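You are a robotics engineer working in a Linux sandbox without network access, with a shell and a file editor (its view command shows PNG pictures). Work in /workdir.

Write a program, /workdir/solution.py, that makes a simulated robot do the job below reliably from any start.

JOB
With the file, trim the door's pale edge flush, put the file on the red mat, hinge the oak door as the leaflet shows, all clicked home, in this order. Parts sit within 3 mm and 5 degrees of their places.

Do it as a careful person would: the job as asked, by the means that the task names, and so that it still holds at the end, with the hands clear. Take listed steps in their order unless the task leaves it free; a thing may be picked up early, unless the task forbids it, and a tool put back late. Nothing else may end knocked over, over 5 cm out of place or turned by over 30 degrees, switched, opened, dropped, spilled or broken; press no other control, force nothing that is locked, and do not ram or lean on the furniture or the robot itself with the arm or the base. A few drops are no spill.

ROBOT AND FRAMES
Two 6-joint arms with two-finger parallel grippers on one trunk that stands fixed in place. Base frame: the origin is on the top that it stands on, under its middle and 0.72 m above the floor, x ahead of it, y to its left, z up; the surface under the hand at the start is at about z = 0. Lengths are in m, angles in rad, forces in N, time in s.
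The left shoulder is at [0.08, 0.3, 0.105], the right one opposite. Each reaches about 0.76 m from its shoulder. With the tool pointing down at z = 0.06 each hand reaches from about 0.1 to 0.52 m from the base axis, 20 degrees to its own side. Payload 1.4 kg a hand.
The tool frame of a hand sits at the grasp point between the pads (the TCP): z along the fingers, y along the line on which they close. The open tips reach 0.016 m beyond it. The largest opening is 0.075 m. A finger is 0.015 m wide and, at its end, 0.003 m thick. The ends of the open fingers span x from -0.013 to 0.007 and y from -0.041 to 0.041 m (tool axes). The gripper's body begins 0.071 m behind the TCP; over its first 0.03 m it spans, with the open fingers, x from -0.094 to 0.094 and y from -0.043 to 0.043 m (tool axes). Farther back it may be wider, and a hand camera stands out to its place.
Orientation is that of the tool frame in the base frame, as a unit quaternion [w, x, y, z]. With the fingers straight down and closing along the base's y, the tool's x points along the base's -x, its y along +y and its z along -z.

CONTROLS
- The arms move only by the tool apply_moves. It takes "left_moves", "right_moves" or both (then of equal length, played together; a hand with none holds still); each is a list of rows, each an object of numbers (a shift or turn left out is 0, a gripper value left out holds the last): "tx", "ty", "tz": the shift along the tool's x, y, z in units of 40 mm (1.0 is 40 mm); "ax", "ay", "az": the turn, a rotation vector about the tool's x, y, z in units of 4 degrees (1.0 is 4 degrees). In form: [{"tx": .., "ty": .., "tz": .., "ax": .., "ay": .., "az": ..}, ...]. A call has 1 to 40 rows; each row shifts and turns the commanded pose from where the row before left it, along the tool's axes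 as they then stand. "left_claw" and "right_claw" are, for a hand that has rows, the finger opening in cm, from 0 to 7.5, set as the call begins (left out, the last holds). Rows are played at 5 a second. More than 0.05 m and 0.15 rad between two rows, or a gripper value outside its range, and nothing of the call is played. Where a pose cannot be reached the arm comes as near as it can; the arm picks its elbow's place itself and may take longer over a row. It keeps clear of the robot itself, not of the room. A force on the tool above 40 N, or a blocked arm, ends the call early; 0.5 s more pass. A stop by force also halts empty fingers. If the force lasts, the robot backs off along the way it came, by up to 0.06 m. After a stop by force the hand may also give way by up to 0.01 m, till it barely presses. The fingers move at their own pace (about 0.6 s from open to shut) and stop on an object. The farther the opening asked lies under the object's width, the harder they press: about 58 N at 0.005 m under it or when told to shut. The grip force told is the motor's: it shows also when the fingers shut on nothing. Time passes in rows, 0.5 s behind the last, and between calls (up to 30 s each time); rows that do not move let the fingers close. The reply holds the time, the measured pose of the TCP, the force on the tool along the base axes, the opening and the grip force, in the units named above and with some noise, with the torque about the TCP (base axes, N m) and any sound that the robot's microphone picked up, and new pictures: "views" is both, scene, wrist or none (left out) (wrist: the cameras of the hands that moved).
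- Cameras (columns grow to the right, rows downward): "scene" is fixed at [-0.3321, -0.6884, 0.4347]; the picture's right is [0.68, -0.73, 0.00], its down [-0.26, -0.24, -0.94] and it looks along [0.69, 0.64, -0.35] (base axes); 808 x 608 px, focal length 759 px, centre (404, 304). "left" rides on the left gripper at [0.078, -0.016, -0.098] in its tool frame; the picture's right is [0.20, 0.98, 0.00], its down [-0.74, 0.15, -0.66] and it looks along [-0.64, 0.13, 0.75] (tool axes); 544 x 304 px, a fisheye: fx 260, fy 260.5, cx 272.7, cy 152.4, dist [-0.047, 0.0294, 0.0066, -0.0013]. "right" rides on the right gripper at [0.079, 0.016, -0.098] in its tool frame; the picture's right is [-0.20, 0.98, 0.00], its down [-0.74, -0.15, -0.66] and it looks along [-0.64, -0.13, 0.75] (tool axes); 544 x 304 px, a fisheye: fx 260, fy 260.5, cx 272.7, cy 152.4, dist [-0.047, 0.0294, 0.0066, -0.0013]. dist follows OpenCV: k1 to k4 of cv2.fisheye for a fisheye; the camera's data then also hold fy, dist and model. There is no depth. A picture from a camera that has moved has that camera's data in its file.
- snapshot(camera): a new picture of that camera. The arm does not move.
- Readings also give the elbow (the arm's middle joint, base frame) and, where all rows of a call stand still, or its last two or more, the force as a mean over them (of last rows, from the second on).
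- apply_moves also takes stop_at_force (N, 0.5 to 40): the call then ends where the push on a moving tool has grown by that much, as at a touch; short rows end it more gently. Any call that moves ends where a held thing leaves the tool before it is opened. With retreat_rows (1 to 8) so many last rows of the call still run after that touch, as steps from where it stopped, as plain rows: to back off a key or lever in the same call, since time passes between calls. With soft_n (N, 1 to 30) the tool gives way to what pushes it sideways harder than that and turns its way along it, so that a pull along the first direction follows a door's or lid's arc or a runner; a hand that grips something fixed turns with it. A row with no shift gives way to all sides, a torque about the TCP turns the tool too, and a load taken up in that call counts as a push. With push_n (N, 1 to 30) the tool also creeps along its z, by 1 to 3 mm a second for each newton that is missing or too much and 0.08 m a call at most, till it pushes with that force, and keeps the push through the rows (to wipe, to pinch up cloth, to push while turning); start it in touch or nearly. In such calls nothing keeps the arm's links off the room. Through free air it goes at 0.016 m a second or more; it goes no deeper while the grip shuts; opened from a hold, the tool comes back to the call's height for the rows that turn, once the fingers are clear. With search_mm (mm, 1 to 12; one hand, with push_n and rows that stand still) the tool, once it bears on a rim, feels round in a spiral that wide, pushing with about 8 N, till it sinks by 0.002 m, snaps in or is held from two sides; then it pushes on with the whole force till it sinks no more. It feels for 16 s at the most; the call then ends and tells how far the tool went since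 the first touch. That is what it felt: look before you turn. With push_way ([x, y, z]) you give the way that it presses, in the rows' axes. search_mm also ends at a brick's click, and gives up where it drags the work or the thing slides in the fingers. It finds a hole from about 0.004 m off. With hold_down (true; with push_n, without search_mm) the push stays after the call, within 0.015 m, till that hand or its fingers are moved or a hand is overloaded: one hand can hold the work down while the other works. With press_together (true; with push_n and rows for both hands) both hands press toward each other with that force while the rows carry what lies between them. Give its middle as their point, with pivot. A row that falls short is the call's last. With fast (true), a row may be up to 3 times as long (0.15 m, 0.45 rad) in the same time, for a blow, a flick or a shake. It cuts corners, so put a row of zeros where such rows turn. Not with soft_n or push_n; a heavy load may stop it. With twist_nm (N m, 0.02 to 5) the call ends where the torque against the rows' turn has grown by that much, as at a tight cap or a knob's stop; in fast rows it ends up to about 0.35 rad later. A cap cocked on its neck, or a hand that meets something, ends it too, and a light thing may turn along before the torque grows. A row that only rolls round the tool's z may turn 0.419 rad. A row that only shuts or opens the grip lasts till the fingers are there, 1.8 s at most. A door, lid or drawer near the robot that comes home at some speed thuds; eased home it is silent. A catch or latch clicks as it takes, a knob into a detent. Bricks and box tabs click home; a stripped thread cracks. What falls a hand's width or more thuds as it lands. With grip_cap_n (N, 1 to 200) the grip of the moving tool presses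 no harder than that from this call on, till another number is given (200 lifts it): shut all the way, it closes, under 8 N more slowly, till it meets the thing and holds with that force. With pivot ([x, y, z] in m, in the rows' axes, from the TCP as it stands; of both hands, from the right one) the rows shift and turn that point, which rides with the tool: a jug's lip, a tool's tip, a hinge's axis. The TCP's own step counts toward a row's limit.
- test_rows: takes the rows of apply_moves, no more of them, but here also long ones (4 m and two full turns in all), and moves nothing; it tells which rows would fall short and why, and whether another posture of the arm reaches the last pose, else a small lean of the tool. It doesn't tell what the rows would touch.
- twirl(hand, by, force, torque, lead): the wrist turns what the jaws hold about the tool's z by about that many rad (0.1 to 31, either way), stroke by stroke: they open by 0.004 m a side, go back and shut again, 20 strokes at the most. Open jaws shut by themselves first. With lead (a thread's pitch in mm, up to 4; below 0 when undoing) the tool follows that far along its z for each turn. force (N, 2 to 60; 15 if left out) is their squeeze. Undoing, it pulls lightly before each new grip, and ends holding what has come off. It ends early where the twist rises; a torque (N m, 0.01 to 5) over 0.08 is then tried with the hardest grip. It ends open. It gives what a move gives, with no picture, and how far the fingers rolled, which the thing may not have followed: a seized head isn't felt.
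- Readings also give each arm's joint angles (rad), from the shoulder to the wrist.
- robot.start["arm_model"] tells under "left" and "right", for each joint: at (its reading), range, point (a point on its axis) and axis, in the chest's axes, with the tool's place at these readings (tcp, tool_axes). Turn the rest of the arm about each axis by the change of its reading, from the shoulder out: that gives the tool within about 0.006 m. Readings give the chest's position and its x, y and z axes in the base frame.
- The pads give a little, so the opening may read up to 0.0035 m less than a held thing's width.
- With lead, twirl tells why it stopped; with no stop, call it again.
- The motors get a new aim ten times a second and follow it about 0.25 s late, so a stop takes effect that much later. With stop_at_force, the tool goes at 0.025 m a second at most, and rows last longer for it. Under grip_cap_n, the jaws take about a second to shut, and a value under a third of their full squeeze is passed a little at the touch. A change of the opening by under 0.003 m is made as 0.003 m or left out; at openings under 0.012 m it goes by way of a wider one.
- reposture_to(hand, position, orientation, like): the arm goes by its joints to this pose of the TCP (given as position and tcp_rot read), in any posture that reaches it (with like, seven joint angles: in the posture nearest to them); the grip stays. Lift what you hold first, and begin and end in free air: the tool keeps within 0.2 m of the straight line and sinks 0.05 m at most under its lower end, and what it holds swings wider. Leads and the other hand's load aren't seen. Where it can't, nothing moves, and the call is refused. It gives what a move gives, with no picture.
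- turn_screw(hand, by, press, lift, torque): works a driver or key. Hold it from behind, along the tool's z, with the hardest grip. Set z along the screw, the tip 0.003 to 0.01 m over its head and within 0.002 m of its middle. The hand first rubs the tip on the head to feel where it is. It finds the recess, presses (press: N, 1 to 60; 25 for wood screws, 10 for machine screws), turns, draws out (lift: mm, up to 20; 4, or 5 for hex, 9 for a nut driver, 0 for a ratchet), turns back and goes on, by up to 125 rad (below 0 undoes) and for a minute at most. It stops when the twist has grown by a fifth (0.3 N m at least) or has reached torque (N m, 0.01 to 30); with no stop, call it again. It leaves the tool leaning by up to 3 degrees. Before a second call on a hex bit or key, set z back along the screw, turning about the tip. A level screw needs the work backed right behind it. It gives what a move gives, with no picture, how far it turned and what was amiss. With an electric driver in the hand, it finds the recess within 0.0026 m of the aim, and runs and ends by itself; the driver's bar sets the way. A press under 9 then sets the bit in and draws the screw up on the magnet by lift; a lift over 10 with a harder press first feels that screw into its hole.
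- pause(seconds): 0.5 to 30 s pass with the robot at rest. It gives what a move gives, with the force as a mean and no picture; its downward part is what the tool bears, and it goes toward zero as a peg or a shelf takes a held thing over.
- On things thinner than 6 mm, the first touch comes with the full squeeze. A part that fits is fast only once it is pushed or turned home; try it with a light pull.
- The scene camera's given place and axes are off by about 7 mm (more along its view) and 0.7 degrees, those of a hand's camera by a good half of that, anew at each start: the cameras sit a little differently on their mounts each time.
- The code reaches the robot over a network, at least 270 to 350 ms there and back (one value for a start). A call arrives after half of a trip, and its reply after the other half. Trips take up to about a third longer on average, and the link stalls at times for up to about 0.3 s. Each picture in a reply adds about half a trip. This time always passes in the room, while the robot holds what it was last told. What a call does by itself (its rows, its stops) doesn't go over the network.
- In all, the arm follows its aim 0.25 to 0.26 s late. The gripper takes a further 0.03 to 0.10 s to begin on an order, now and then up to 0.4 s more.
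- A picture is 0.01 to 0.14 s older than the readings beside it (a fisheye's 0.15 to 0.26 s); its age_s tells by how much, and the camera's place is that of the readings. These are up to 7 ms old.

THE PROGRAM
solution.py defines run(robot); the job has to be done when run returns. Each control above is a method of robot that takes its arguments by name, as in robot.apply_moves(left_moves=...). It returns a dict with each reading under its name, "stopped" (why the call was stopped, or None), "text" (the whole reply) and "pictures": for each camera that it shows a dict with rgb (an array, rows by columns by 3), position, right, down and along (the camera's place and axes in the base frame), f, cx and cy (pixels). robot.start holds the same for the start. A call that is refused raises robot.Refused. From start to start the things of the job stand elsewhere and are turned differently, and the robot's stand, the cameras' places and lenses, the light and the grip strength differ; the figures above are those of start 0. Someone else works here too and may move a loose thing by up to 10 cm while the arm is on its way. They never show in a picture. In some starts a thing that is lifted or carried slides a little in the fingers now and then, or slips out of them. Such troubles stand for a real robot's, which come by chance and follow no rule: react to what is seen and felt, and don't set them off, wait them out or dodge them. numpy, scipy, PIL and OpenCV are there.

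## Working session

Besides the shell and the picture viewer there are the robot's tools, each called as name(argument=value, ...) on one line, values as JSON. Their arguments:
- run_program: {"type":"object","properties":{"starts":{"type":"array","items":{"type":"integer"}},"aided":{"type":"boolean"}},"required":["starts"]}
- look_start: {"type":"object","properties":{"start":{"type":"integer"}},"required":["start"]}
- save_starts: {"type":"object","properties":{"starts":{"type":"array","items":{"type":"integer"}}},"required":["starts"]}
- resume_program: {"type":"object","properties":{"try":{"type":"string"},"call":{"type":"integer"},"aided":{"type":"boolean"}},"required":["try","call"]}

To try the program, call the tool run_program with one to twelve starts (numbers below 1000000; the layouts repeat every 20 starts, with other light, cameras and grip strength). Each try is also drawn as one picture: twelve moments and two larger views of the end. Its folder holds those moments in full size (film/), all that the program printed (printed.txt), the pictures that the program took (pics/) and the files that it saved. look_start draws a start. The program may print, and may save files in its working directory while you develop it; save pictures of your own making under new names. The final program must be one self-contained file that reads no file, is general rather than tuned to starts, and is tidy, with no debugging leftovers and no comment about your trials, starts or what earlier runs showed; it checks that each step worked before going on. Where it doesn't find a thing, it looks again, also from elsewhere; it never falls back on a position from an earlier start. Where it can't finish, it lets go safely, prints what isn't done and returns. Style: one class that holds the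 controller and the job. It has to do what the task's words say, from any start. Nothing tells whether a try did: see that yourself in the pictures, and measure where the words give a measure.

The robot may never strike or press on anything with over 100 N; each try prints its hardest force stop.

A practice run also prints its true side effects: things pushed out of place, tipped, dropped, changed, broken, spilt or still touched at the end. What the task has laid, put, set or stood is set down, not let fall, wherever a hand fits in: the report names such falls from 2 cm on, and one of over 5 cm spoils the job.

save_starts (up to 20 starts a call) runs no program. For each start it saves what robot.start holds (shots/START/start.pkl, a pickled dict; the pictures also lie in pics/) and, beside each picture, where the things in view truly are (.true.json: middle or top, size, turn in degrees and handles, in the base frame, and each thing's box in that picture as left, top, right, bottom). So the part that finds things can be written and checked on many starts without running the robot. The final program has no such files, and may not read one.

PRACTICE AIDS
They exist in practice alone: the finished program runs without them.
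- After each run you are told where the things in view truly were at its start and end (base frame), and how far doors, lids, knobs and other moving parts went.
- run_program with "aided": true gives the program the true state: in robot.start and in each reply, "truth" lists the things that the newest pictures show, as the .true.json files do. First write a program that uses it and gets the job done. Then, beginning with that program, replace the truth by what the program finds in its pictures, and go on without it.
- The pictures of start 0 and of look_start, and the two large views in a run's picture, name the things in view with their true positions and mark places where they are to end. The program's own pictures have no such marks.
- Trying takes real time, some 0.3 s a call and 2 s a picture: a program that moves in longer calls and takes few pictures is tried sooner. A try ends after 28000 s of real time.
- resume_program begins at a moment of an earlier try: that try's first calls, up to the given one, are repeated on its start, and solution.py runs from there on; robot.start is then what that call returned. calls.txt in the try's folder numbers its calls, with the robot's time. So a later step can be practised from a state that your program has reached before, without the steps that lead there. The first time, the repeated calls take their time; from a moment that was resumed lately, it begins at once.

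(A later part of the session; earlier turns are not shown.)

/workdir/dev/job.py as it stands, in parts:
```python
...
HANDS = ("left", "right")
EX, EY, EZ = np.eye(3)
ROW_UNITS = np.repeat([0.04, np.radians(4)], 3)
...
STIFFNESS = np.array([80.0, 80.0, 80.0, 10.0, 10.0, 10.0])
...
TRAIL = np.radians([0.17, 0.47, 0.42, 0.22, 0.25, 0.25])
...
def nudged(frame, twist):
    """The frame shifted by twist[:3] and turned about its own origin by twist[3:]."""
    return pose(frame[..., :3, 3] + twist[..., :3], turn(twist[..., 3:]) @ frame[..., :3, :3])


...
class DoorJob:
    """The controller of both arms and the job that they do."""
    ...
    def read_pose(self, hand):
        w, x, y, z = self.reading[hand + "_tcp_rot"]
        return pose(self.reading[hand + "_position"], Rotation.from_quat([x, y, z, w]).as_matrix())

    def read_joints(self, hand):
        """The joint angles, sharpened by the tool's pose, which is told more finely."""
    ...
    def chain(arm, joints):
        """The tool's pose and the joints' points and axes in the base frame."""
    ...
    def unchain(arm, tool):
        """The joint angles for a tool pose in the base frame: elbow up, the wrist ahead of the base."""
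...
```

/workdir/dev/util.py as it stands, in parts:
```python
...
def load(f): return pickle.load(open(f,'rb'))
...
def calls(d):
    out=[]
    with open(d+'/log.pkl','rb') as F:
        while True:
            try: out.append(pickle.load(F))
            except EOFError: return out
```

```bash
cd /workdir/dev/src; cat 20_pictures.py; cat ../util.py ../tv.py ../t22.py ../t42.py ../sub.py; ls /workdir/runs | tail -20
```

```text
# ---------------------------------------------------------------------- pictures


def make_view(picture, frame=None):
    if frame is None:
        frame = pose(picture["position"], squared_up(np.array([picture[k] for k in ("right", "down", "along")]).T))
    return Record(rgb=picture["rgb"], frame=frame, dist=picture.get("dist"),
                  focal=np.array([picture["f"], picture.get("fy", picture["f"])]),
                  centre=np.array([picture["cx"], picture["cy"]]))


def project(view, points, frame=None):
    frame = view.frame if frame is None else frame
    local = (np.asarray(points, float) - frame[:3, 3]) @ frame[:3, :3]
    if view.dist is None:
        return local[..., :2] / np.maximum(local[..., 2:], 1e-3) * view.focal + view.centre
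    radius = np.hypot(local[..., 0], local[..., 1]) + 1e-12
    angle = np.minimum(np.arctan2(radius, local[..., 2]), 1.5)
    bent = angle * np.polyval(np.r_[view.dist[::-1], 1], angle * angle)
    return local[..., :2] * (bent / radius)[..., None] * view.focal + view.centre


def sample(image, pixels, border=0, mode=cv2.INTER_LINEAR):
    return cv2.remap(image, np.ascontiguousarray(pixels, np.float32), None, mode, borderValue=border)


def fill_hull(mask, view, points):
    outline = cv2.convexHull(np.round(project(view, points) * 16).astype(np.int32))
    cv2.fillConvexPoly(mask, outline, 1, shift=4)


def redness(rgb):
    """1 on the red mat, 0 on wood and everything else."""
    rgb = rgb.astype(np.float32) + 4
    ratio = (rgb[..., 0] - 2 * rgb[..., 1] + rgb[..., 2]) / rgb.sum(-1)
    return np.clip((ratio - 0.12) / 0.14, 0, 1)


def find_tip(view, guess):
    """The pixel at the very end of a dark finger, if it stands out from what is behind it."""
    corner, zoom = np.round(guess).astype(int) - 24, 4
    patch = view.rgb[corner[1]:corner[1] + 48, corner[0]:corner[0] + 48].astype(np.float32)
    patch = cv2.resize(patch, None, fx=zoom, fy=zoom, interpolation=cv2.INTER_CUBIC)
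    root = patch[-12:].reshape(-1, 3)
    finger = np.median(root[root[:, 0] <= np.percentile(root[:, 0], 20)], 0)
    behind = np.median(patch[:30].reshape(-1, 3), 0) - finger
    if length(behind) < 40:
        return None
    dark = ((patch - finger) @ behind / (behind @ behind) < 0.5).astype(np.uint8)
    _, labels, stats, _ = cv2.connectedComponentsWithStats(dark)
    if len(stats) < 2:
        return None
    rows, columns = np.nonzero(labels == 1 + stats[1:, cv2.CC_STAT_AREA].argmax())
    end = rows < rows.min() + 5
    if rows.min() < 8 or np.ptp(columns[end]) > 36:
        return None
    return (np.array([columns[end].mean(), rows.min()]) + 0.5) / zoom - 0.5 + corner


def board_edges(eye):
    """The edges of door, board and mat that show from eye: points, tangents and tints.

    A tint is the change of colour from an edge's left to its right; it is zero where any change will do.
    """
    near, far, side = DOOR_X - DOOR_HALF[0], DOOR_X + DOOR_HALF[0], DOOR_HALF[1]
    any_change, lighter, off_wood, off_red = np.zeros(3), np.ones(3) / 3, np.array([-1, 0, 1]), np.array([-0.5, 0.5, 0])
    edges = [(line((far, -side, DOOR_TOP), (far, side, DOOR_TOP), 0.004), any_change)]
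    for sign in (1, -1):
        edges.append((line((near, sign * side, DOOR_TOP), (far, sign * side, DOOR_TOP), 0.004), any_change))
        edges.append((ring((CUP_X, sign * CUP_Y, DOOR_TOP), CUP_RADIUS, 24), any_change))
        edges += [(ring((HOLE_X, sign * CUP_Y + y, DOOR_TOP), HOLE_RADIUS, 8), lighter) for y in (HOLE_Y, -HOLE_Y)]
    edges += [(ring((*middle, BOARD_TOP), HOLE_RADIUS, 8), lighter) for middle in HOLDERS["pin"]]
    x, y = BOARD_HALF
    corners = np.array([(x, -0.18, 0), (x, y, 0), (-x, y, 0), (-x, -0.18, 0)])
    for first, second in zip(corners, corners[1:]):
        outside = np.cross(unit(second - first), EZ) @ (eye - first) / eye[2]
        top = line(first + BOARD_TOP * EZ, second + BOARD_TOP * EZ, 0.005)
        edges += [(top, off_wood)] if outside < 0 else [(line(first, second, 0.005), off_wood)]
        edges += [(top, -lighter)] if outside > 0.15 else []
    corners = [(*np.add(corner, (0, MAT_Y)), MAT_TOP) for corner in rectangle(-MAT_HALF[0], *MAT_HALF)]
    edges += [(line(corners[i - 1], corners[i], 0.005), off_red) for i in range(4)]
    points, tangents, tints = (np.vstack(part) for part in zip(*[(*edge, edge[0] * 0 + tint) for edge, tint in edges]))
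    entry = box_entry(eye, points - eye, (near - 0.015, -side - 0.015, 0), (far + 0.015, side + 0.015, 0.056))
    shown = (points[:, 2] == DOOR_TOP) | (entry > 0.985)
    return points[shown], tangents[shown], tints[shown]


def edge_profiles(view, frame, reach):
    """The board's edge points with their normals in the picture, their weights, and the colour change across each.

    The change is sampled in half pixels out to reach; it is negative where the view is blocked.
    """
    points, tangents, tints = board_edges(frame[:3, 3])
    pixels = project(view, points, frame)
    stride = (project(view, points + tangents * 1e-4, frame) - pixels) * 40
    along = unit(stride)
    normals = np.c_[-along[:, 1], along[:, 0]]
    steps = np.arange(-reach - 0.5, reach + 0.75, 0.5)
    spots = pixels[:, None] + steps[None, :, None] * normals[:, None]
    colours = sum(sample(view.smooth, spots + k * along[:, None]) for k in (-1, 0, 1)) / 3
    change = (colours[:, 2:] - colours[:, :-2]) / (cv2.blur(colours, (21, 1))[:, 1:-1] + 12)
    change = np.where(tints.any(1)[:, None], (change @ tints[:, :, None])[..., 0].clip(0), length(change) / 3 ** 0.5)
    change[sample(view.blocked, spots, 1, cv2.INTER_NEAREST)[:, 1:-1] > 0] = -1e-6
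    return points, normals, np.minimum(length(stride) / 4, 1), steps[1:-1], change


def strongest_edges(steps, change, spread):
    """Offset of the likeliest edge in each profile, and whether there is one."""
    rows = np.arange(len(change))
    best = (change * np.exp(-0.5 * (steps / spread) ** 2)).argmax(1)
    for _ in range(2):
        best = np.clip(best, 1, len(steps) - 2)
        best += np.stack([change[rows, best + k] for k in (-1, 0, 1)], 1).argmax(1) - 1
    best = np.clip(best, 1, len(steps) - 2)
    before, peak, after = (change[rows, best + k] for k in (-1, 0, 1))
    offset = steps[best] + 0.25 * np.clip((before - after) / np.minimum(before - 2 * peak + after, -1e-9), -2, 2)
    return offset, (peak > 0.018) & (before >= 0) & (after >= 0) & (peak >= before) & (peak >= after)


def camera_slopes(view, frame, points, normals):
    """How far each edge point moves across its edge for a twist of the camera."""
    pixels = project(view, points, frame)
    shift = np.stack([((pixels - project(view, points + 1e-6 * axis, frame)) * normals).sum(1) / 1e-6
                      for axis in np.eye(3)], 1)
    return np.hstack([shift, np.cross(points - frame[:3, 3], shift)])


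def fit_board(view, doubt, twist, reaches):
    """Moves the camera until the board's edges lie on those of the picture.

    Returns the camera's twist, its remaining doubt and the share of edge points that agree.
    """
    stiffness = np.linalg.inv(doubt)
    for reach in reaches:
        frame = nudged(view.frame, twist)
        points, normals, trust, steps, change = edge_profiles(view, frame, reach + 1)
        offsets, found = strongest_edges(steps, change, reach)
        trust = trust * (change[:, len(steps) // 2] >= 0)
        slopes, begun = camera_slopes(view, frame, points, normals), twist
        for _ in range(5):
            miss = slopes @ (twist - begun) - offsets
            weights = 3 * found * trust / (1 + (5 * miss / reach) ** 2) ** 2
            normal = slopes.T @ (slopes * weights[:, None]) + stiffness
            twist = twist - np.linalg.solve(normal, slopes.T @ (weights * miss) + stiffness @ twist)
    agree = trust[found & (np.abs(miss) < 0.7)].sum() / max(trust.sum(), 20)
    return twist, np.linalg.inv(normal), agree


def rough_twists(view, doubt, random):
    """A few camera twists that lay the board's edges near strong edges of the picture."""
    points, normals, trust, steps, change = edge_profiles(view, view.frame, 60)
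    slopes, root = camera_slopes(view, view.frame, points, normals), np.linalg.cholesky(doubt)
    strength = (trust[:, None] * change ** 2 / (change ** 2 + 0.05 ** 2)).astype(np.float32)
    draws = random.normal(size=(3000, 6))
    for blur, scatter in ((10, 0.3), (6, 0.15), (4, 0.07), (2, 0.03)):
        blurred = cv2.GaussianBlur(strength, (6 * blur + 1, 1), blur)
        columns = np.clip((draws @ root.T @ slopes.T - steps[0]) * 2, 0, len(steps) - 1).astype(int)
        scores = blurred[np.arange(len(points)), columns].sum(1) - 0.3 * (draws ** 2).sum(1)
        best = draws[np.argsort(-scores)[:40]]
        draws = np.repeat(best, 40, 0) + scatter * random.normal(size=(1600, 6))
    return best[::10] @ root.T

import pickle, cv2, numpy as np
from job import *
np.set_printoptions(linewidth=200,suppress=True,precision=2)
def save(f,im): cv2.imwrite('/workdir/pics/'+f,np.ascontiguousarray(im[...,::-1] if im.ndim==3 else im))
def grid(ims,cols):
    h=max(i.shape[0] for i in ims); w=max(i.shape[1] for i in ims); r=(len(ims)+cols-1)//cols
    M=np.zeros((h*r,w*cols,3),np.uint8)
    for k,i in enumerate(ims): M[k//cols*h:k//cols*h+i.shape[0],k%cols*w:k%cols*w+i.shape[1]]=i if i.ndim==3 else i[...,None]
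    return M
def load(f): return pickle.load(open(f,'rb'))
def start(s): return load(f'/workdir/shots/{s}/start.pkl')
def true_board(s):
    import json
    return np.array([t for t in json.load(open(f'/workdir/shots/{s%20}/pics/000_scene.true.json'))['things'] if 'board' in t['name']][0]['centre'][:2]+[0])
def big(view,scale=1,gamma=1):
    return cv2.resize((255*(view.rgb/255.)**gamma).astype(np.uint8),None,fx=scale,fy=scale,interpolation=cv2.INTER_CUBIC)
def dots(im,view,P,scale=1,col=(0,255,0),r=1):
    for u in (project(view,P)+.5)*scale-.5:
        if abs(u).max()<1e4: cv2.circle(im,tuple(np.round(u*8).astype(int).tolist()),int(r*8),col,-1,cv2.LINE_AA,3)
    return im
def lines(im,view,Ls,scale=1,col=(0,255,0)):
    for L in Ls:
        uv=(project(view,L)+0.5)*scale-0.5
        cv2.polylines(im,[np.round(np.clip(uv,-5000,5000)*8).astype(np.int32)],False,col,1,cv2.LINE_AA,3)
    return im
def outline(im,mask,scale=1,col=(0,255,255)):
    m=cv2.resize(mask.astype(np.uint8),None,fx=scale,fy=scale,interpolation=cv2.INTER_NEAREST)
    cv2.drawContours(im,cv2.findContours(m,cv2.RETR_LIST,cv2.CHAIN_APPROX_NONE)[0],-1,col,1); return im
def offline(s):
    j=DoorJob(Record(start=start(s))); j.board=pose(true_board(s)); return j
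def calls(d):
    out=[]
    with open(d+'/log.pkl','rb') as F:
        while True:
            try: out.append(pickle.load(F))
            except EOFError: return out
from exp import *
SH=make_shapes()
def getv(run,n,j=None):
    d=glob.glob(f'/workdir/runs/{run}*')[0]; v=load(f'{d}/v{n:03d}.pkl'); v.smooth=cv2.GaussianBlur(v.rgb.astype(np.float32),(0,0),.7)
    v.gripper=DoorJob.gripper_mask(None,v,v.tool,v.opening); return v
def overlay(v,items,scale=2,crop=None,gamma=.8):
    im=big(v,scale,gamma)
    for shape,F,col in items:
        way=unit((v.frame[:3,3]-apply(F,shape.middle))@F[:3,:3]); rows=shape.table[round(np.degrees(np.arccos(way[2]))/10),round(np.degrees(np.arctan2(way[1],way[0]))/10)%36]
        dots(im,v,apply(F,rows[:,:3]),scale,col,.9)
    if crop is not None:
        P,h=crop; c=np.round((project(v,P)+.5)*scale).astype(int); h*=scale; im=np.pad(im,((2*h,)*2,(2*h,)*2,(0,0)))[c[1]+h:c[1]+3*h,c[0]+h:c[0]+3*h]
    return im[::-1,::-1].copy()
def label(im,t): cv2.putText(im,t,(3,13),0,.45,(0,255,0)); return im
from ds import *
import time,sys
from fitv import tilt
# planner on fitted poses
def tp(T):
    z=T[:3,2]; return 'yaw %.0f pitch %.0f side %.0f'%(np.degrees(np.arctan2(-T[0,1],T[1,1])),np.degrees(np.arcsin(-T[2,0])),np.degrees(np.arcsin(T[2,1])))
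SEATS={'hinge':[pose((CUP_X,y,.05)) for y in(-CUP_Y,CUP_Y)],'pin':[pose((HOLE_X,y+d,.053)) for y in(-CUP_Y,CUP_Y) for d in(-HOLE_Y,HOLE_Y)],'cover':[pose((CUP_X+SLOT_X,y,.072)) for y in(-CUP_Y,CUP_Y)]}
def P(j,n,F,seated=False): return Record(shape=j.shapes[n],pose=F,sharp=True,seated=seated,in_hand=None)
def show(j,part,seat):
    old=part.pose
    for k in range(4):
        t=time.time(); p=j.best_plan(part,seat); G=part.shape.grips.frames[p.grip]
        print('   ',part.shape.name,(part.pose[:3,3]*1e3).round(),'c %.1f'%p.cost,p.hand,'grip',p.grip//90,tp(part.pose@p.twin@G),'->',(p.target[:3,3]*1e3).round(),'tilt %.0f hd %.0f'%(tilt(p.target),heading(p.target)),tp(p.target@G),'%.1fs'%(time.time()-t))
        if p.final or not np.isfinite(p.cost): break
        part.pose=p.target
    part.pose=old
if __name__=='__main__':
  for s in (8,12,0,10):
    j=offline(s); print(s,j.board[:2,3])
    j.parts=[P(j,n,pose((*m,BOARD_TOP))) for n in HOLDERS for m in HOLDERS[n]]
    for n in HOLDERS:
        for part,seat in zip(j.known(n),SEATS[n]):
            show(j,part,seat); part.pose=seat
    j.parts=[]; F=P(j,'file',laid_file(j.shapes['file'],(0,MAT_Y,0),30.,j.floor))
    st=[(a-.006,min(a+.056,.141)) for a in np.arange(-.15,.14,.05)]
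    g=j.filing_grip(F,st); G=F.shape.grips.frames[g]; print('file',F.pose[:3,3]*1e3,tp(G),[(5*c.argmin(),round(c.min(),1)) for c in [j.stroke_costs(inverse(G),e,j.room())[0] for e in st]])
from exp import *
C={c[0]:c for c in calls('/workdir/runs/027_start26')}
j=Exp(Record(start=C[440][3],Refused=Exception),resume='/workdir/runs/027_start26/ck_p440.pkl')
for n in (441,442,443):
    j.reading=C[n][3]; T=j.tool('left'); P=j.gripper_points(T[None],j.opening('left'))[0]; g=P[:,2]-height_under(j.floor,P); i=np.argsort(g)[:3]
    print(n,ps(T),tp(T),mm(g[i]),mm(j.gripper.points[i]),mm(P[i],0),C[n][3]['left_force'],C[n][3]['left_ft_torque'],C[n][3]['left_joint angles'])
    _,pts,_=j.true_chain('left',j.read_joints('left')); print(mm(pts,0))
print(C[442][2]); print(C[442][3]['text'][:400])
def sub(f,a,b,n=1):
    f='/workdir/dev/src/'+f; s=open(f).read(); assert s.count(a)>=1,(f,a); open(f,'w').write(s.replace(a,b,n))
022_start107
022_start110
022_start112
022_start113
022_start114
022_start116
022_start117
022_start119
023_start24
023_start26
024_start26
025_start26
026_start26
026_start46
027_start26
027_start27
028_start26
028_start28
028_start29
028_start30
```

```bash
cd /workdir/runs; cut -c1-190 028_start26/trace.txt | sed -n 1,175p
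```

```text
20 v16 examine hinge [-120, 335, 18] t0 h0 share 0.27 err [-0.5, -0.2, 0.7] t0 y-90.0
22 v18 examine hinge [-119, 234, 17] t0 h-0 share 0.30 err [0.5, -0.7, -0.3] t0 y-90.0
24 v20 examine pin [0, 300, 17] t0 h136 share 0.27 err [0.3, -0.4, -0.6] t0 y-90.0
26 v22 examine pin [1, 254, 17] t0 h24 share 0.26 err [0.6, -0.6, -0.9] t0 y-90.0
28 v24 examine pin [0, 209, 17] t0 h-132 share 0.26 err [0.4, -0.5, -0.9] t0 y-90.0
30 v26 examine pin [0, 345, 17] t0 h154 share 0.27 err [0.4, -0.4, -0.8] t0 y-90.0
32 v28 examine cover [74, 285, 19] t0 h180 share 0.51 err [-0.8, -0.1, 0.5] t0 y-90.0
34 v30 examine cover [74, 235, 19] t0 h0 share 0.53 err [-0.8, -0.2, 0.7] t0 y-90.0
checkpoint trim call 34 real 225 wait 172 cpu 47
38 v33 examine file [2, -307, 29] t2 h28 share 0.65 err [-66.5, -38.2, 2.8] t1 y30.0
39 v34 hover file [0, -307, 29] t2 h29 share 0.17 err [-68.9, -39.6, 2.8] t1 y30.0 moved [-2.8, -0.6, 0.0, 0.0, -0.0, 0.7]
42  shut miss [1.3, -0.6, 0.4, 0.2, -0.3, -0.2] w 0.0225
43    stretch [-0.15 -0.1 ] 25.0 2.018
44 v35  in hand [0.0, 0.0, 0.0] share -1.00 agree 0.83 [-129, -134, 66] t3 h25 err [-72.0, -33.9, -3.5] t3 y26.0
45 v36  in hand [0.0, 0.0, 0.0] share -1.00 agree 0.84 [-126, -131, 68] t3 h25 err [-72.3, -33.8, -3.5] t3 y25.0
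55    stretch [-0.11 -0.05] 50.0 1.94
56 v37  in hand [0.0, 0.0, 0.0] share -2.00 agree 0.85 [-145, -83, 61] t3 h50 err [-51.2, -60.9, -3.4] t2 y50.0
57 v38  in hand [0.0, 0.0, 0.0] share -2.00 agree 0.88 [-142, -81, 66] t3 h50 err [-51.3, -60.8, -3.0] t2 y50.0
62    stroked [-12.4, -1.5, -7.8, -0.9, 2.6, 0.7]
64    stroked [-12.8, -1.3, -8.3, -1.1, 2.6, 0.6]
66    stroked [-13.3, -1.6, -8.4, -0.8, 2.5, 0.7]
67    stretch [-0.06 -0.01] 50.0 1.97
68 v39  in hand [0.0, 0.0, 0.0] share -16.00 agree 0.84 [-148, -39, 71] t16 h50 err [-50.2, -59.0, -20.9] t16 y50.0
69 v40  in hand [0.0, 0.0, 0.0] share -16.00 agree 0.83 [-143, -35, 62] t3 h50 err [-52.4, -60.5, -3.0] t3 y50.0
70 v41  in hand [0.0, 0.0, 0.0] share -16.00 agree 0.82 [-142, -34, 67] t3 h50 err [-50.9, -61.6, -3.2] t3 y50.0
71 v42  in hand [0.0, 0.0, 0.0] share -16.00 agree 0.96 [-5, -306, 34] t2 h30 err [-69.5, -38.9, 3.8] t3 y30.0
72 v43  in hand [0.0, 0.0, 0.0] share -16.00 agree 0.97 [-3, -303, 37] t2 h30 err [-69.0, -40.5, 3.7] t3 y30.0
79 v45 examine file [6, -304, 29] t1 h29 share 0.64 err [-64.9, -38.7, 2.8] t1 y31.0
80 v46 hover file [2, -305, 29] t2 h29 share 0.16 err [-68.3, -40.5, 2.8] t1 y31.0 moved [-3.9, -0.9, 0.0, 0.0, 0.0, 0.7]
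83  shut miss [2.2, 0.3, 0.7, 0.1, -0.8, 0.3] w 0.0225
84    stretch [-0.06 -0.01] 50.0 1.438
85 v47  in hand [0.0, 0.0, 0.0] share -1.00 agree 0.80 [-147, -40, 60] t3 h50 err [-51.6, -62.5, -3.2] t2 y51.0
86 v48  in hand [0.0, 0.0, 0.0] share -1.00 agree 0.88 [-144, -36, 64] t3 h50 err [-51.8, -62.2, -2.3] t2 y51.0
87 v49  in hand [0.0, 0.0, 0.0] share -1.00 agree 0.87 [-140, -34, 72] t4 h50 err [-52.0, -61.2, -4.3] t3 y51.0
96    stroked [-0.9, 9.5, 2.1, 2.5, 0.2, 0.4]
97    stretch [-0.02  0.04] 50.0 1.478
98 v50  in hand [0.0, 0.0, 0.0] share -4.00 agree 0.88 [-142, 4, 60] t5 h50 err [-51.8, -61.1, -6.7] t5 y50.0
99 v51  in hand [0.0, 0.0, 0.0] share -4.00 agree 0.90 [-143, 4, 57] t2 h50 err [-52.3, -60.8, -2.1] t2 y50.0
100 v52  in hand [0.0, 0.0, 0.0] share -4.00 agree 0.87 [-141, 8, 64] t3 h50 err [-52.4, -61.6, -3.1] t3 y50.0
110    stretch [0.03 0.08] 50.0 1.615
111 v53  in hand [0.0, 0.0, 0.0] share -5.00 agree 0.84 [-141, 49, 60] t3 h50 err [-52.4, -61.0, -4.3] t3 y50.0
112 v54  in hand [0.0, 0.0, 0.0] share -5.00 agree 0.86 [-142, 48, 59] t2 h50 err [-52.0, -61.4, -2.8] t2 y50.0
113 v55  in hand [0.0, 0.0, 0.0] share -5.00 agree 0.87 [-140, 53, 64] t3 h50 err [-52.5, -61.5, -3.3] t3 y50.0
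123    stretch [0.07 0.13] 50.0 1.688
124 v56  in hand [0.0, 0.0, 0.0] share -5.00 agree 0.87 [-140, 94, 59] t2 h50 err [-52.1, -61.6, -2.6] t3 y50.0
125 v57  in hand [0.0, 0.0, 0.0] share -5.00 agree 0.87 [-140, 98, 64] t3 h50 err [-52.5, -61.3, -3.0] t3 y50.0
126 v58  in hand [0.0, 0.0, 0.0] share -5.00 agree 0.85 [-140, 103, 71] t3 h50 err [-51.7, -61.1, -5.1] t4 y50.0
136    stretch [0.1  0.13] 50.0 1.699
137 v59  in hand [0.0, 0.0, 0.0] share -6.00 agree 0.84 [-139, 124, 60] t3 h49 err [-52.5, -60.6, -4.4] t4 y50.0
138 v60  in hand [0.0, 0.0, 0.0] share -6.00 agree 0.85 [-140, 124, 58] t2 h50 err [-52.6, -61.7, -2.0] t3 y50.0
139 v61  in hand [0.0, 0.0, 0.0] share -6.00 agree 0.86 [-139, 128, 64] t3 h50 err [-52.5, -60.8, -3.0] t3 y50.0
150 v62  in hand [0.0, 0.0, 0.0] share -6.00 agree 0.93 [-3, -314, 35] t3 h29 err [-70.4, -38.7, 4.6] t3 y29.0
151 v63  in hand [0.0, 0.0, 0.0] share -6.00 agree 0.93 [-2, -306, 40] t2 h30 err [-69.7, -39.3, 3.1] t2 y30.0
159 ridges [0, 0, 0, 3, 5, 4, 5, 3, 9, 7, 7, 4, 3, 1, 1, 0, 1, 2, 1, 1, 0, 2, 0, 1, 3, 1, 2, 4, 2]
162 v67 examine file [5, -312, 29] t2 h28 share 0.76 err [-65.5, -35.6, 2.8] t1 y29.0
checkpoint hinge call 162 real 1191 wait 1128 cpu 59
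162 PLAN hinge [-120, 335, 18] t0 h0 c 3.7 left g 0 y0 p4 s0 -> [28, 85, 50] t0 h-30 y-30 p4 s0 stage
164 v68 hover hinge [-119, 334, 18] t0 h0 share 0.21 err [0.3, -0.6, 0.7] t0 y-90.0 moved [0.8, -0.4, 0.0, -0.0, -0.0, -0.1]
167  shut miss [0.2, -0.1, 0.2, -0.0, -0.1, -0.0] w 0.0155
169 v69  in hand [-0.2, -0.2, 0.2] share 0.16 agree 0.88 [26, 85, 72] t0 h-30 err [-1.5, -0.7, -0.2] t0 y-120.0
171 v70   shake drift [-0.3, -0.7, -9.2] seen [-0.3, -1.1, -10.6, 0.2, 0.8, -0.3] agree 0.87 err [-0.9, -0.9, 0.6] t1 y-121.0
172 v71   shake drift [-0.5, -1.3, -0.4] seen [-0.1, -1.1, 0.0, -0.3, 0.0, -0.3] agree 0.88 err [-0.8, -0.8, -0.4] t0 y-120.0
177 v73 examine hinge [27, 85, 50] t0 h-31 share 0.30 err [-0.8, -0.1, -0.9] t0 y-121.0
177 PLAN hinge [27, 85, 50] t0 h-31 c 1.0 left g 0 y-31 p24 s0 -> [28, -85, 50] t0 h0 y-0 p24 s0 final
178 v74 hover hinge [28, 84, 50] t0 h-30 share 0.24 err [-0.7, -0.3, -0.9] t0 y-121.0 moved [0.1, -0.3, 0.0, 0.0, 0.0, 0.0]
183  shut miss [-0.2, 0.5, 1.4, 0.0, 0.0, 0.2] w 0.0155
185 v75  in hand [0.0, -1.1, 0.8] share 0.10 agree 0.97 [23, -84, 64] t2 h-0 err [-0.5, -0.9, 0.6] t1 y-91.0
186 v76  in hand [-0.4, -0.1, 0.3] share 0.09 agree 0.94 [27, -85, 71] t0 h-0 err [-0.5, -0.9, 0.1] t0 y-91.0
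188 v77   shake drift [0.9, 0.8, -0.2] seen [0.1, 2.5, -0.9, 0.3, -0.2, -0.2] agree 0.96 err [-0.2, -0.6, -0.3] t1 y-91.0
190 v78   shake drift [0.2, -0.6, -10.9] seen [1.4, -0.2, -11.5, 0.1, 0.6, 0.1] agree 0.95 err [0.7, -0.6, -0.2] t2 y-90.0
191 v79   shake drift [1.9, 0.2, -1.3] seen [0.9, -0.4, -0.9, -0.1, -0.5, -0.3] agree 0.95 err [0.6, -0.5, -0.2] t0 y-91.0
194 PLAN hinge [-119, 234, 17] t0 h-0 c 0.5 left g 0 y-0 p4 s0 -> [28, 85, 50] t0 h0 y-0 p4 s0 final
195 v80 hover hinge [-118, 235, 17] t0 h-0 share 0.19 err [1.2, -0.5, -0.3] t0 y-90.0 moved [0.7, 0.2, 0.0, 0.0, -0.0, 0.1]
198  shut miss [-0.1, -0.2, 0.0, -0.1, -0.1, -0.1] w 0.0155
200 v81  in hand [-0.3, -0.5, 0.4] share 0.17 agree 0.91 [27, 87, 70] t1 h-0 err [0.2, -1.1, -0.3] t0 y-90.0
202 v82   shake drift [-5.7, 3.1, 0.3] seen [-6.3, 3.2, -0.3, 0.2, 1.3, -0.1] agree 0.90 err [0.5, -0.9, -0.3] t2 y-90.0
204 v83  in hand [0.1, -0.2, 0.1] share 0.17 agree 0.91 [25, 86, 68] t1 h-0 err [0.3, -0.5, -0.1] t1 y-90.0
206 v84   shake drift [-1.6, 0.1, -1.3] seen [-2.0, 0.1, -1.8, -0.2, 0.6, -0.3] agree 0.91 err [1.2, -0.9, 0.4] t3 y-91.0
207 v85   shake drift [1.5, -1.8, -0.6] seen [2.7, -0.5, -1.2, -0.4, -0.6, -0.2] agree 0.96 err [3.3, -0.6, -2.4] t14 y-91.0
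210 PLAN pin [1, 254, 17] t0 h24 c 1.0 left g 1 y-6 p20 s0 -> [18, -109, 53] t0 h-60 y-60 p20 s0 final
211 v86 hover pin [1, 254, 17] t0 h-6 share 0.36 err [0.8, -0.6, -0.9] t0 y-90.0 moved [0.1, -0.1, 0.0, 0.0, 0.0, 0.0]
215  shut miss [0.2, -0.9, 0.2, -0.2, -0.3, 0.2] w 0.0113
217 v87  in hand [-1.0, -0.9, -0.7] share -0.07 agree 0.89 [16, -108, 68] t0 h-60 err [-0.4, 0.1, 0.1] t1 y-144.0
218 v88  in hand [-0.8, -0.5, 0.3] share -0.12 agree 0.84 [18, -110, 76] t0 h-60 err [0.2, 0.0, -0.7] t0 y-144.0
218    yaw -0.085 0.5 0.229
220 v89   shake drift [0.2, -1.1, -4.8] seen [-1.1, 0.5, -6.7, 0.2, 0.2, -0.3] agree 0.93 err [0.1, 0.4, -1.1] t0 y-144.0
221 v90   shake drift [-1.3, -0.1, -0.9] seen [-0.9, 0.4, -0.4, -0.3, 0.0, -0.3] agree 0.94 err [0.1, 0.4, -1.5] t0 y-144.0
222 !!  heard: snap
222    push 18 [1.1, -1.3, -2.8] F [0.1, 0.8, 16.7]
225 PLAN pin [0, 209, 17] t0 h-132 c 0.9 left g 1 y-12 p12 s-0 -> [18, -61, 53] t0 h-45 y-45 p12 s0 final
226 v91 hover pin [0, 210, 17] t0 h-12 share 0.39 err [0.3, -0.4, -0.9] t0 y-90.0 moved [-0.1, 0.1, 0.0, 0.0, 0.0, 0.0]
229  shut miss [-0.1, -0.1, -0.6, 0.0, 0.2, -0.2] w 0.0113
231 v92  in hand [-0.8, 0.3, 3.9] share -0.08 agree 0.83 [16, -62, 70] t5 h-45 err [-0.3, 0.0, -1.2] t1 y-123.0
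233 v93   shake drift [-0.3, -0.5, -5.5] seen [-0.6, 0.2, -7.0, 0.2, 0.5, -0.2] agree 0.90 err [-0.6, 0.2, -1.4] t0 y-123.0
234 v94   shake drift [-0.5, 0.2, -0.7] seen [-0.5, 0.1, -0.5, -0.2, 0.1, -0.2] agree 0.91 err [-0.5, 0.1, -1.8] t0 y-123.0
235 !!  heard: snap
235    push 18 [0.6, -1.9, -3.2] F [1.1, -1.5, 16.2]
238 PLAN pin [0, 300, 17] t0 h136 c 0.5 left g 0 y1 p-0 s0 -> [18, 61, 53] t0 h-60 y-60 p0 s0 final
239 v95 hover pin [0, 300, 17] t0 h1 share 0.38 err [0.1, -0.5, -0.6] t0 y-90.0 moved [-0.1, -0.1, 0.0, 0.0, 0.0, 0.0]
242  shut miss [0.3, -0.4, -0.1, 0.1, 0.1, -0.2] w 0.0113
244 v96  in hand [-2.7, -0.8, -6.8] share 0.06 agree 0.92 [18, 56, 73] t7 h-60 err [1.1, -2.8, -1.4] t0 y-151.0
244    yaw 0.085 -6.0 -0.114
245 v97  in hand [-1.0, 0.4, -2.6] share 0.30 agree 0.94 [-40, 41, 71] t2 h-0 err [1.3, -1.2, -1.2] t1 y-91.0
252 v99 examine hinge [24, 86, 60] t35 h-2 share 0.05 err [-5.5, -2.1, 1.2] t28 y-88.0
257 v104 examine hinge [28, -85, 50] t0 h-0 share 0.23 err [-0.1, 0.1, -0.9] t0 y-90.0
257 PLAN hinge [28, -85, 50] t0 h-0 c 2.0 left g 0 y-0 p24 s-0 -> [28, 85, 50] t0 h0 y-0 p24 s0 final
258 v105 hover hinge [29, -85, 50] t0 h-0 share 0.19 err [1.3, -0.1, -0.9] t0 y-90.0 moved [1.5, -0.3, 0.0, -0.0, -0.0, 0.2]
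261  shut miss [0.2, -0.0, 0.3, -0.1, 0.1, 0.3] w 0.0155
263    look v106 agree 0.16 twist [0.7, -0.1, 0.9]
263 v106  in hand [0.8, 0.6, -0.3] share -0.06 agree 0.16 [105, 20, 111] t23 h10 err [-0.8, 2.0, -2.5] t18 y-69.0
264    look v107 agree 0.14 twist [0.5, -0.1, 0.8]
264 v107  in hand [0.6, 0.5, -0.5] share -0.05 agree 0.14 [106, 21, 111] t24 h10 err [-0.3, 2.2, -2.7] t18 y-69.0
265    look v108 agree 0.18 twist [0.7, -0.1, 0.9]
265 v108  in hand [0.6, 0.8, -0.3] share -0.05 agree 0.18 [106, 21, 111] t24 h10 err [-0.1, 2.3, -3.0] t18 y-69.0
267    look v109 agree 0.22 twist [4.2, -2.2, 7.1]
267 v109   shake drift [59.9, -46.3, 17.4] seen [59.9, -46.3, 17.4, -11.3, -11.9, 6.7] agree 0.22 err [2.8, 1.1, 1.5] t9 y-67.0
CAPPED
end call 267 real 1801 wait 1716 cpu 80
```

```bash
cd /workdir/dev; cat t33.py; cat t31.py; cat ds.py | head -40
```

```text
from util import *
import sys
d=sys.argv[1]; L=calls(d); ck=load(d+'/ck_trim.pkl'); arms=ck['arms']; st=ck['robot'][1]
j=DoorJob.__new__(DoorJob); j.arms=arms; j.reading=st
cmd={h:j.read_pose(h) for h in HANDS}; prev={h:j.read_joints(h) for h in HANDS}; out=[]
for n,name,k,o in L:
    j.reading=o
    for h in HANDS:
        if h+'_moves' not in k: continue
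        qs=[]
        for r in k[h+'_moves']:
            t=np.array([r.get(a,0) for a in ("tx","ty","tz","ax","ay","az")])*ROW_UNITS; cmd[h]=cmd[h]@nudged(np.eye(4),t); qs.append(j.unchain(arms[h],cmd[h]))
        if o['stopped']: cmd[h]=j.read_pose(h)
        q=j.read_joints(h); out.append((n,h,np.array(qs),prev[h],q,o[h+'_force'],o[h+'_grip_width'])); prev[h]=q
pickle.dump(out,open('aims.pkl','wb'))
for n,h,qs,p,q,F,w in out:
    if int(sys.argv[2])<=n<=int(sys.argv[3]): print(n,h[0],len(qs),'moved',np.round(np.degrees(q-p),1),'e',np.round(np.degrees(qs[-1]-q),2),F)
from tv import *
import time
j=Exp(Record(start=start(6),Refused=Exception),resume='/workdir/runs/023_start26/ck_trim.pkl')
f=j.shapes['file']
bounds = np.linspace(0.014 - DOOR_HALF[1], DOOR_HALF[1] - 0.014, 7)
st = [(first - 0.006, last + 0.006) for first, last in zip(bounds, bounds[1:])]
rest=laid_file(f,(0,MAT_Y,0),30.,j.floor); b0=j.board.copy()
for bx,by in ((.319,.08),(.369,.13)):
    j.board=pose((bx,by,0)); j.parts=[]; j.arms['right'].errors[:2]=0
    p=Record(shape=f,pose=rest,sharp=True,seated=False,in_hand=None); j.parts=[p]; room=j.room(p)
    for g in range(36,42):
        G=f.grips.frames[g]; out=[]
        for e in st:
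            c,F=j.stroke_costs(inverse(G),e,room); out.append('%d(%.1f)'%(heading(F[c.argmin(),0]),c.min()))
        T=(rest@G)[None]
        print(bx,by,g,tp(rest@G),j.pose_costs('right',T,.05,room),j.elbow_room('right',j.solve('right',T),.05)*1e3,out)
print(j.arms["left"].errors[:3])
from util import *
import glob
RUNS=sorted(glob.glob('/workdir/runs/022_start*'))
def view(d,n): return load(f'{d}/v{n:03d}.pkl')
def dataset(d):
    index,seen=load(d+'/index.pkl')
    return [n for t,n in index if t=='survey'],[(t,ns) for t,ns in index if isinstance(t,dict)],index[-1][1],seen
def crop(v,P,half,zoom,gamma=.8):
    c=np.round(project(v,P)).astype(int); im=np.pad(v.rgb,((half*2,)*2,(half*2,)*2,(0,0)))[c[1]+half:c[1]+3*half,c[0]+half:c[0]+3*half]
    return cv2.resize((255*(im/255.)**gamma).astype(np.uint8),None,fx=zoom,fy=zoom,interpolation=cv2.INTER_CUBIC)[::-1,::-1].copy()
def replay(d,cls=DoorJob):
    """yields (job, saved view, n) with job.reading set to that call, before look"""
    ck=load(d+'/ck_cal.pkl'); st=ck['robot'][1]; j=cls(Record(start=st)); j.board=ck['board']; j.anchored=False
    V={}
    for f in sorted(glob.glob(d+'/v*.pkl')): v=load(f); v.n=int(f.split('/v')[-1][:-4]); V[v.call]=v
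    for n,name,k,o in calls(d):
        before={h:j.read_joints(h)[0] for h in HANDS}; j.reading=o
        for h,a in j.arms.items(): a.play=np.clip(a.play+before[h]-j.read_joints(h)[0],-PLAY,PLAY)
        if n in V:
            if V[n].hand=='left' and not j.anchored: j.anchored=True; e=j.arms['right'].errors; j.board=j.board@pose(-e[:3]*(1,1,0)); e[:2]=0
            v=V[n]; j.reading=dict(o,pictures={v.hand:dict(rgb=v.rgb,f=v.focal[0],fy=v.focal[1],cx=v.centre[0],cy=v.centre[1],dist=v.dist,position=[0,0,0],right=[1,0,0],down=[0,1,0],along=[0,0,1])})
            yield j,v
_V={}
def view(d,n,old=view):
    if not _V: _V.update(load('/workdir/dev/views.pkl'))
    return _V[d,n]
```

```bash
cd /workdir/dev; cat > t50.py <<'E'
from util import *
import sys
for run in ('028_start26','028_start28','028_start30'):
    d='/workdir/runs/'+run; L=calls(d); ck=load(d+'/ck_trim.pkl'); arms=ck['arms']; st=ck['robot'][1]
    j=DoorJob.__new__(DoorJob); j.arms=arms; j.reading=st
    cmd={h:j.read_pose(h) for h in HANDS}; prev={h:j.read_joints(h) for h in HANDS}; A=[];B=[];E=[]
    for n,name,k,o in L:
        j.reading=o
        for h in HANDS:
            if h+'_moves' not in k: continue
            qs=[j.unchain(arms[h],cmd[h])]
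            for r in k[h+'_moves']:
                t=np.array([r.get(a,0) for a in ("tx","ty","tz","ax","ay","az")])*ROW_UNITS; cmd[h]=cmd[h]@nudged(np.eye(4),t); qs.append(j.unchain(arms[h],cmd[h]))
            if o['stopped']: cmd[h]=j.read_pose(h)
            q=j.read_joints(h); qs=np.array(qs)
            w=o[h+'_grip_width']
            if h=='right' and .02<w<.025 and k.get('views')=='wrist':
                dq=np.diff(qs,axis=0); side=np.zeros(6)
                for x in dq: sh=np.clip(x/np.radians(.5),-1,1); side=side*(1-abs(sh))+sh
                T,pts,ax=j.chain(arms[h],q); e=qs[-1]-q-side*TRAIL
                tau=np.cross(ax,T[:3,3]-pts)@EZ
                A.append(tau/STIFFNESS); B.append(e); E.append((n,np.round(np.degrees(e),2).tolist(),o[h+'_force'],o[h+'_ft_torque']))
    A=np.array(A);B=np.array(B)
    print(run,len(A),'w per joint',[(A[:,i]@B[:,i]/(A[:,i]@A[:,i]+1e-12)).round(2) for i in range(6)],'all',A.ravel()@B.ravel()/(A.ravel()@A.ravel()))
    for e in E[:8]: print('  ',e)
E
OMP_NUM_THREADS=1 python t50.py; cd ../runs; cat 028_start29/trace.txt | head -20; tail -5 028_start29/trace.txt; cat 028_start29/printed.txt
```

```text
028_start26 26 w per joint [np.float64(0.0), np.float64(0.32), np.float64(7.25), np.float64(-0.51), np.float64(3.49), np.float64(2.52)] all 1.7620150247814563
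   (44, [-0.05, -0.48, -0.3, -0.99, 0.13, -0.05], [0.2, -0.3, -1.4], [0.04, 0.02, 0.0])
   (45, [0.18, -0.4, -0.64, -0.92, 0.24, 0.1], [-0.2, -0.7, -2.0], [0.03, -0.03, 0.0])
   (56, [-0.51, -0.86, -0.7, -0.35, -0.4, -0.36], [1.1, -0.5, -2.3], [0.0, 0.0, 0.0])
   (57, [-0.39, -0.74, -0.99, -0.16, -0.29, -0.26], [-0.1, 0.6, -3.3], [0.04, 0.02, -0.01])
   (68, [-0.66, -0.47, -1.31, 0.34, -0.25, -0.81], [0.3, 1.4, -2.0], [0.02, -0.01, 0.05])
   (69, [-0.39, -0.36, -1.08, 0.78, -0.26, -0.75], [-0.5, -0.3, -2.1], [0.0, -0.01, -0.05])
   (70, [-0.68, -0.67, -1.02, 0.66, -0.46, -0.69], [-0.5, -0.2, -3.4], [0.0, -0.01, 0.0])
   (71, [0.09, -0.12, -1.25, 0.84, 0.1, -0.12], [-0.5, -0.6, -2.0], [0.0, 0.01, -0.04])
028_start28 26 w per joint [np.float64(0.0), np.float64(2.63), np.float64(1.58), np.float64(1.91), np.float64(3.63), np.float64(7.62)] all 2.085211105306541
   (46, [0.1, 0.13, -0.49, -0.47, 0.22, 0.04], [0.6, -0.5, -1.1], [0.03, 0.01, -0.01])
   (57, [0.57, -1.2, -0.03, -0.23, 0.78, 0.49], [0.5, 0.6, -1.4], [0.01, 0.01, 0.0])
   (68, [1.38, -1.24, 0.19, -0.28, 1.06, 1.36], [1.2, 0.3, 0.1], [-0.1, 0.18, -0.04])
   (79, [0.52, -1.47, 0.28, -0.48, 0.7, 1.39], [0.1, 0.2, -1.7], [0.07, -0.06, 0.0])
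   (98, [-0.54, -0.26, -0.49, -0.94, -0.12, -0.51], [0.0, 0.6, -1.8], [-0.04, 0.01, 0.0])
   (99, [-0.12, -0.04, -0.89, -0.59, 0.2, 0.06], [-1.0, -0.8, -3.3], [-0.02, -0.02, -0.01])
   (110, [0.45, -0.46, -1.11, -0.19, 0.61, 0.13], [-0.2, -0.7, -1.2], [0.05, 0.02, 0.01])
   (111, [0.36, -0.69, -0.86, -0.27, 0.51, 0.01], [-1.1, -0.5, -3.2], [0.02, -0.05, 0.0])
028_start30 18 w per joint [np.float64(0.0), np.float64(3.31), np.float64(0.94), np.float64(2.26), np.float64(-3.0), np.float64(54.73)] all 2.3289851681378697
   (46, [0.07, -0.74, -0.34, -0.85, 0.14, -0.05], [-0.1, -0.3, -2.1], [-0.01, 0.0, 0.01])
   (47, [0.22, -0.89, -0.47, -0.85, 0.44, 0.2], [0.0, 0.7, -2.9], [-0.01, 0.02, 0.01])
   (58, [-0.75, -0.37, -0.63, -0.81, -0.47, -0.95], [-0.3, -1.1, -1.8], [0.05, -0.01, 0.0])
   (59, [-0.7, -0.62, -0.68, -0.9, -0.33, -0.67], [-0.5, 0.3, -2.4], [-0.01, -0.01, 0.0])
   (70, [-0.32, -0.03, -1.02, -0.52, -0.64, -0.65], [0.2, 0.5, -1.9], [-0.02, -0.02, -0.01])
   (71, [-0.33, -0.05, -1.08, -0.8, -0.5, -0.3], [0.0, -1.0, -2.9], [0.01, 0.0, 0.02])
   (82, [0.09, -0.32, -1.21, 0.07, -0.39, -0.38], [0.0, 0.1, -1.6], [-0.03, -0.03, -0.03])
   (83, [0.14, -0.45, -1.26, -0.02, -0.1, -0.11], [-0.5, -1.2, -2.8], [-0.04, 0.02, 0.03])
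11 v9 examine pin False share 0.00 no truth
11 v9 examine pin False share 0.00 no truth
11 v9 examine pin False share 0.00 no truth
11 v9 examine pin False share 0.00 no truth
11 v9 examine pin False share 0.00 no truth
checkpoint trim call 11 real 59 wait 44 cpu 14
RESULT None
end call 12 real 89 wait 60 cpu 28
11 v9 examine pin False share 0.00 no truth
11 v9 examine pin False share 0.00 no truth
checkpoint trim call 11 real 59 wait 44 cpu 14
RESULT None
end call 12 real 89 wait 60 cpu 28
Not done: the file was not found, so the door is not hinged.
RESULT None
 end call 12 real 89 wait 60 cpu 28
```

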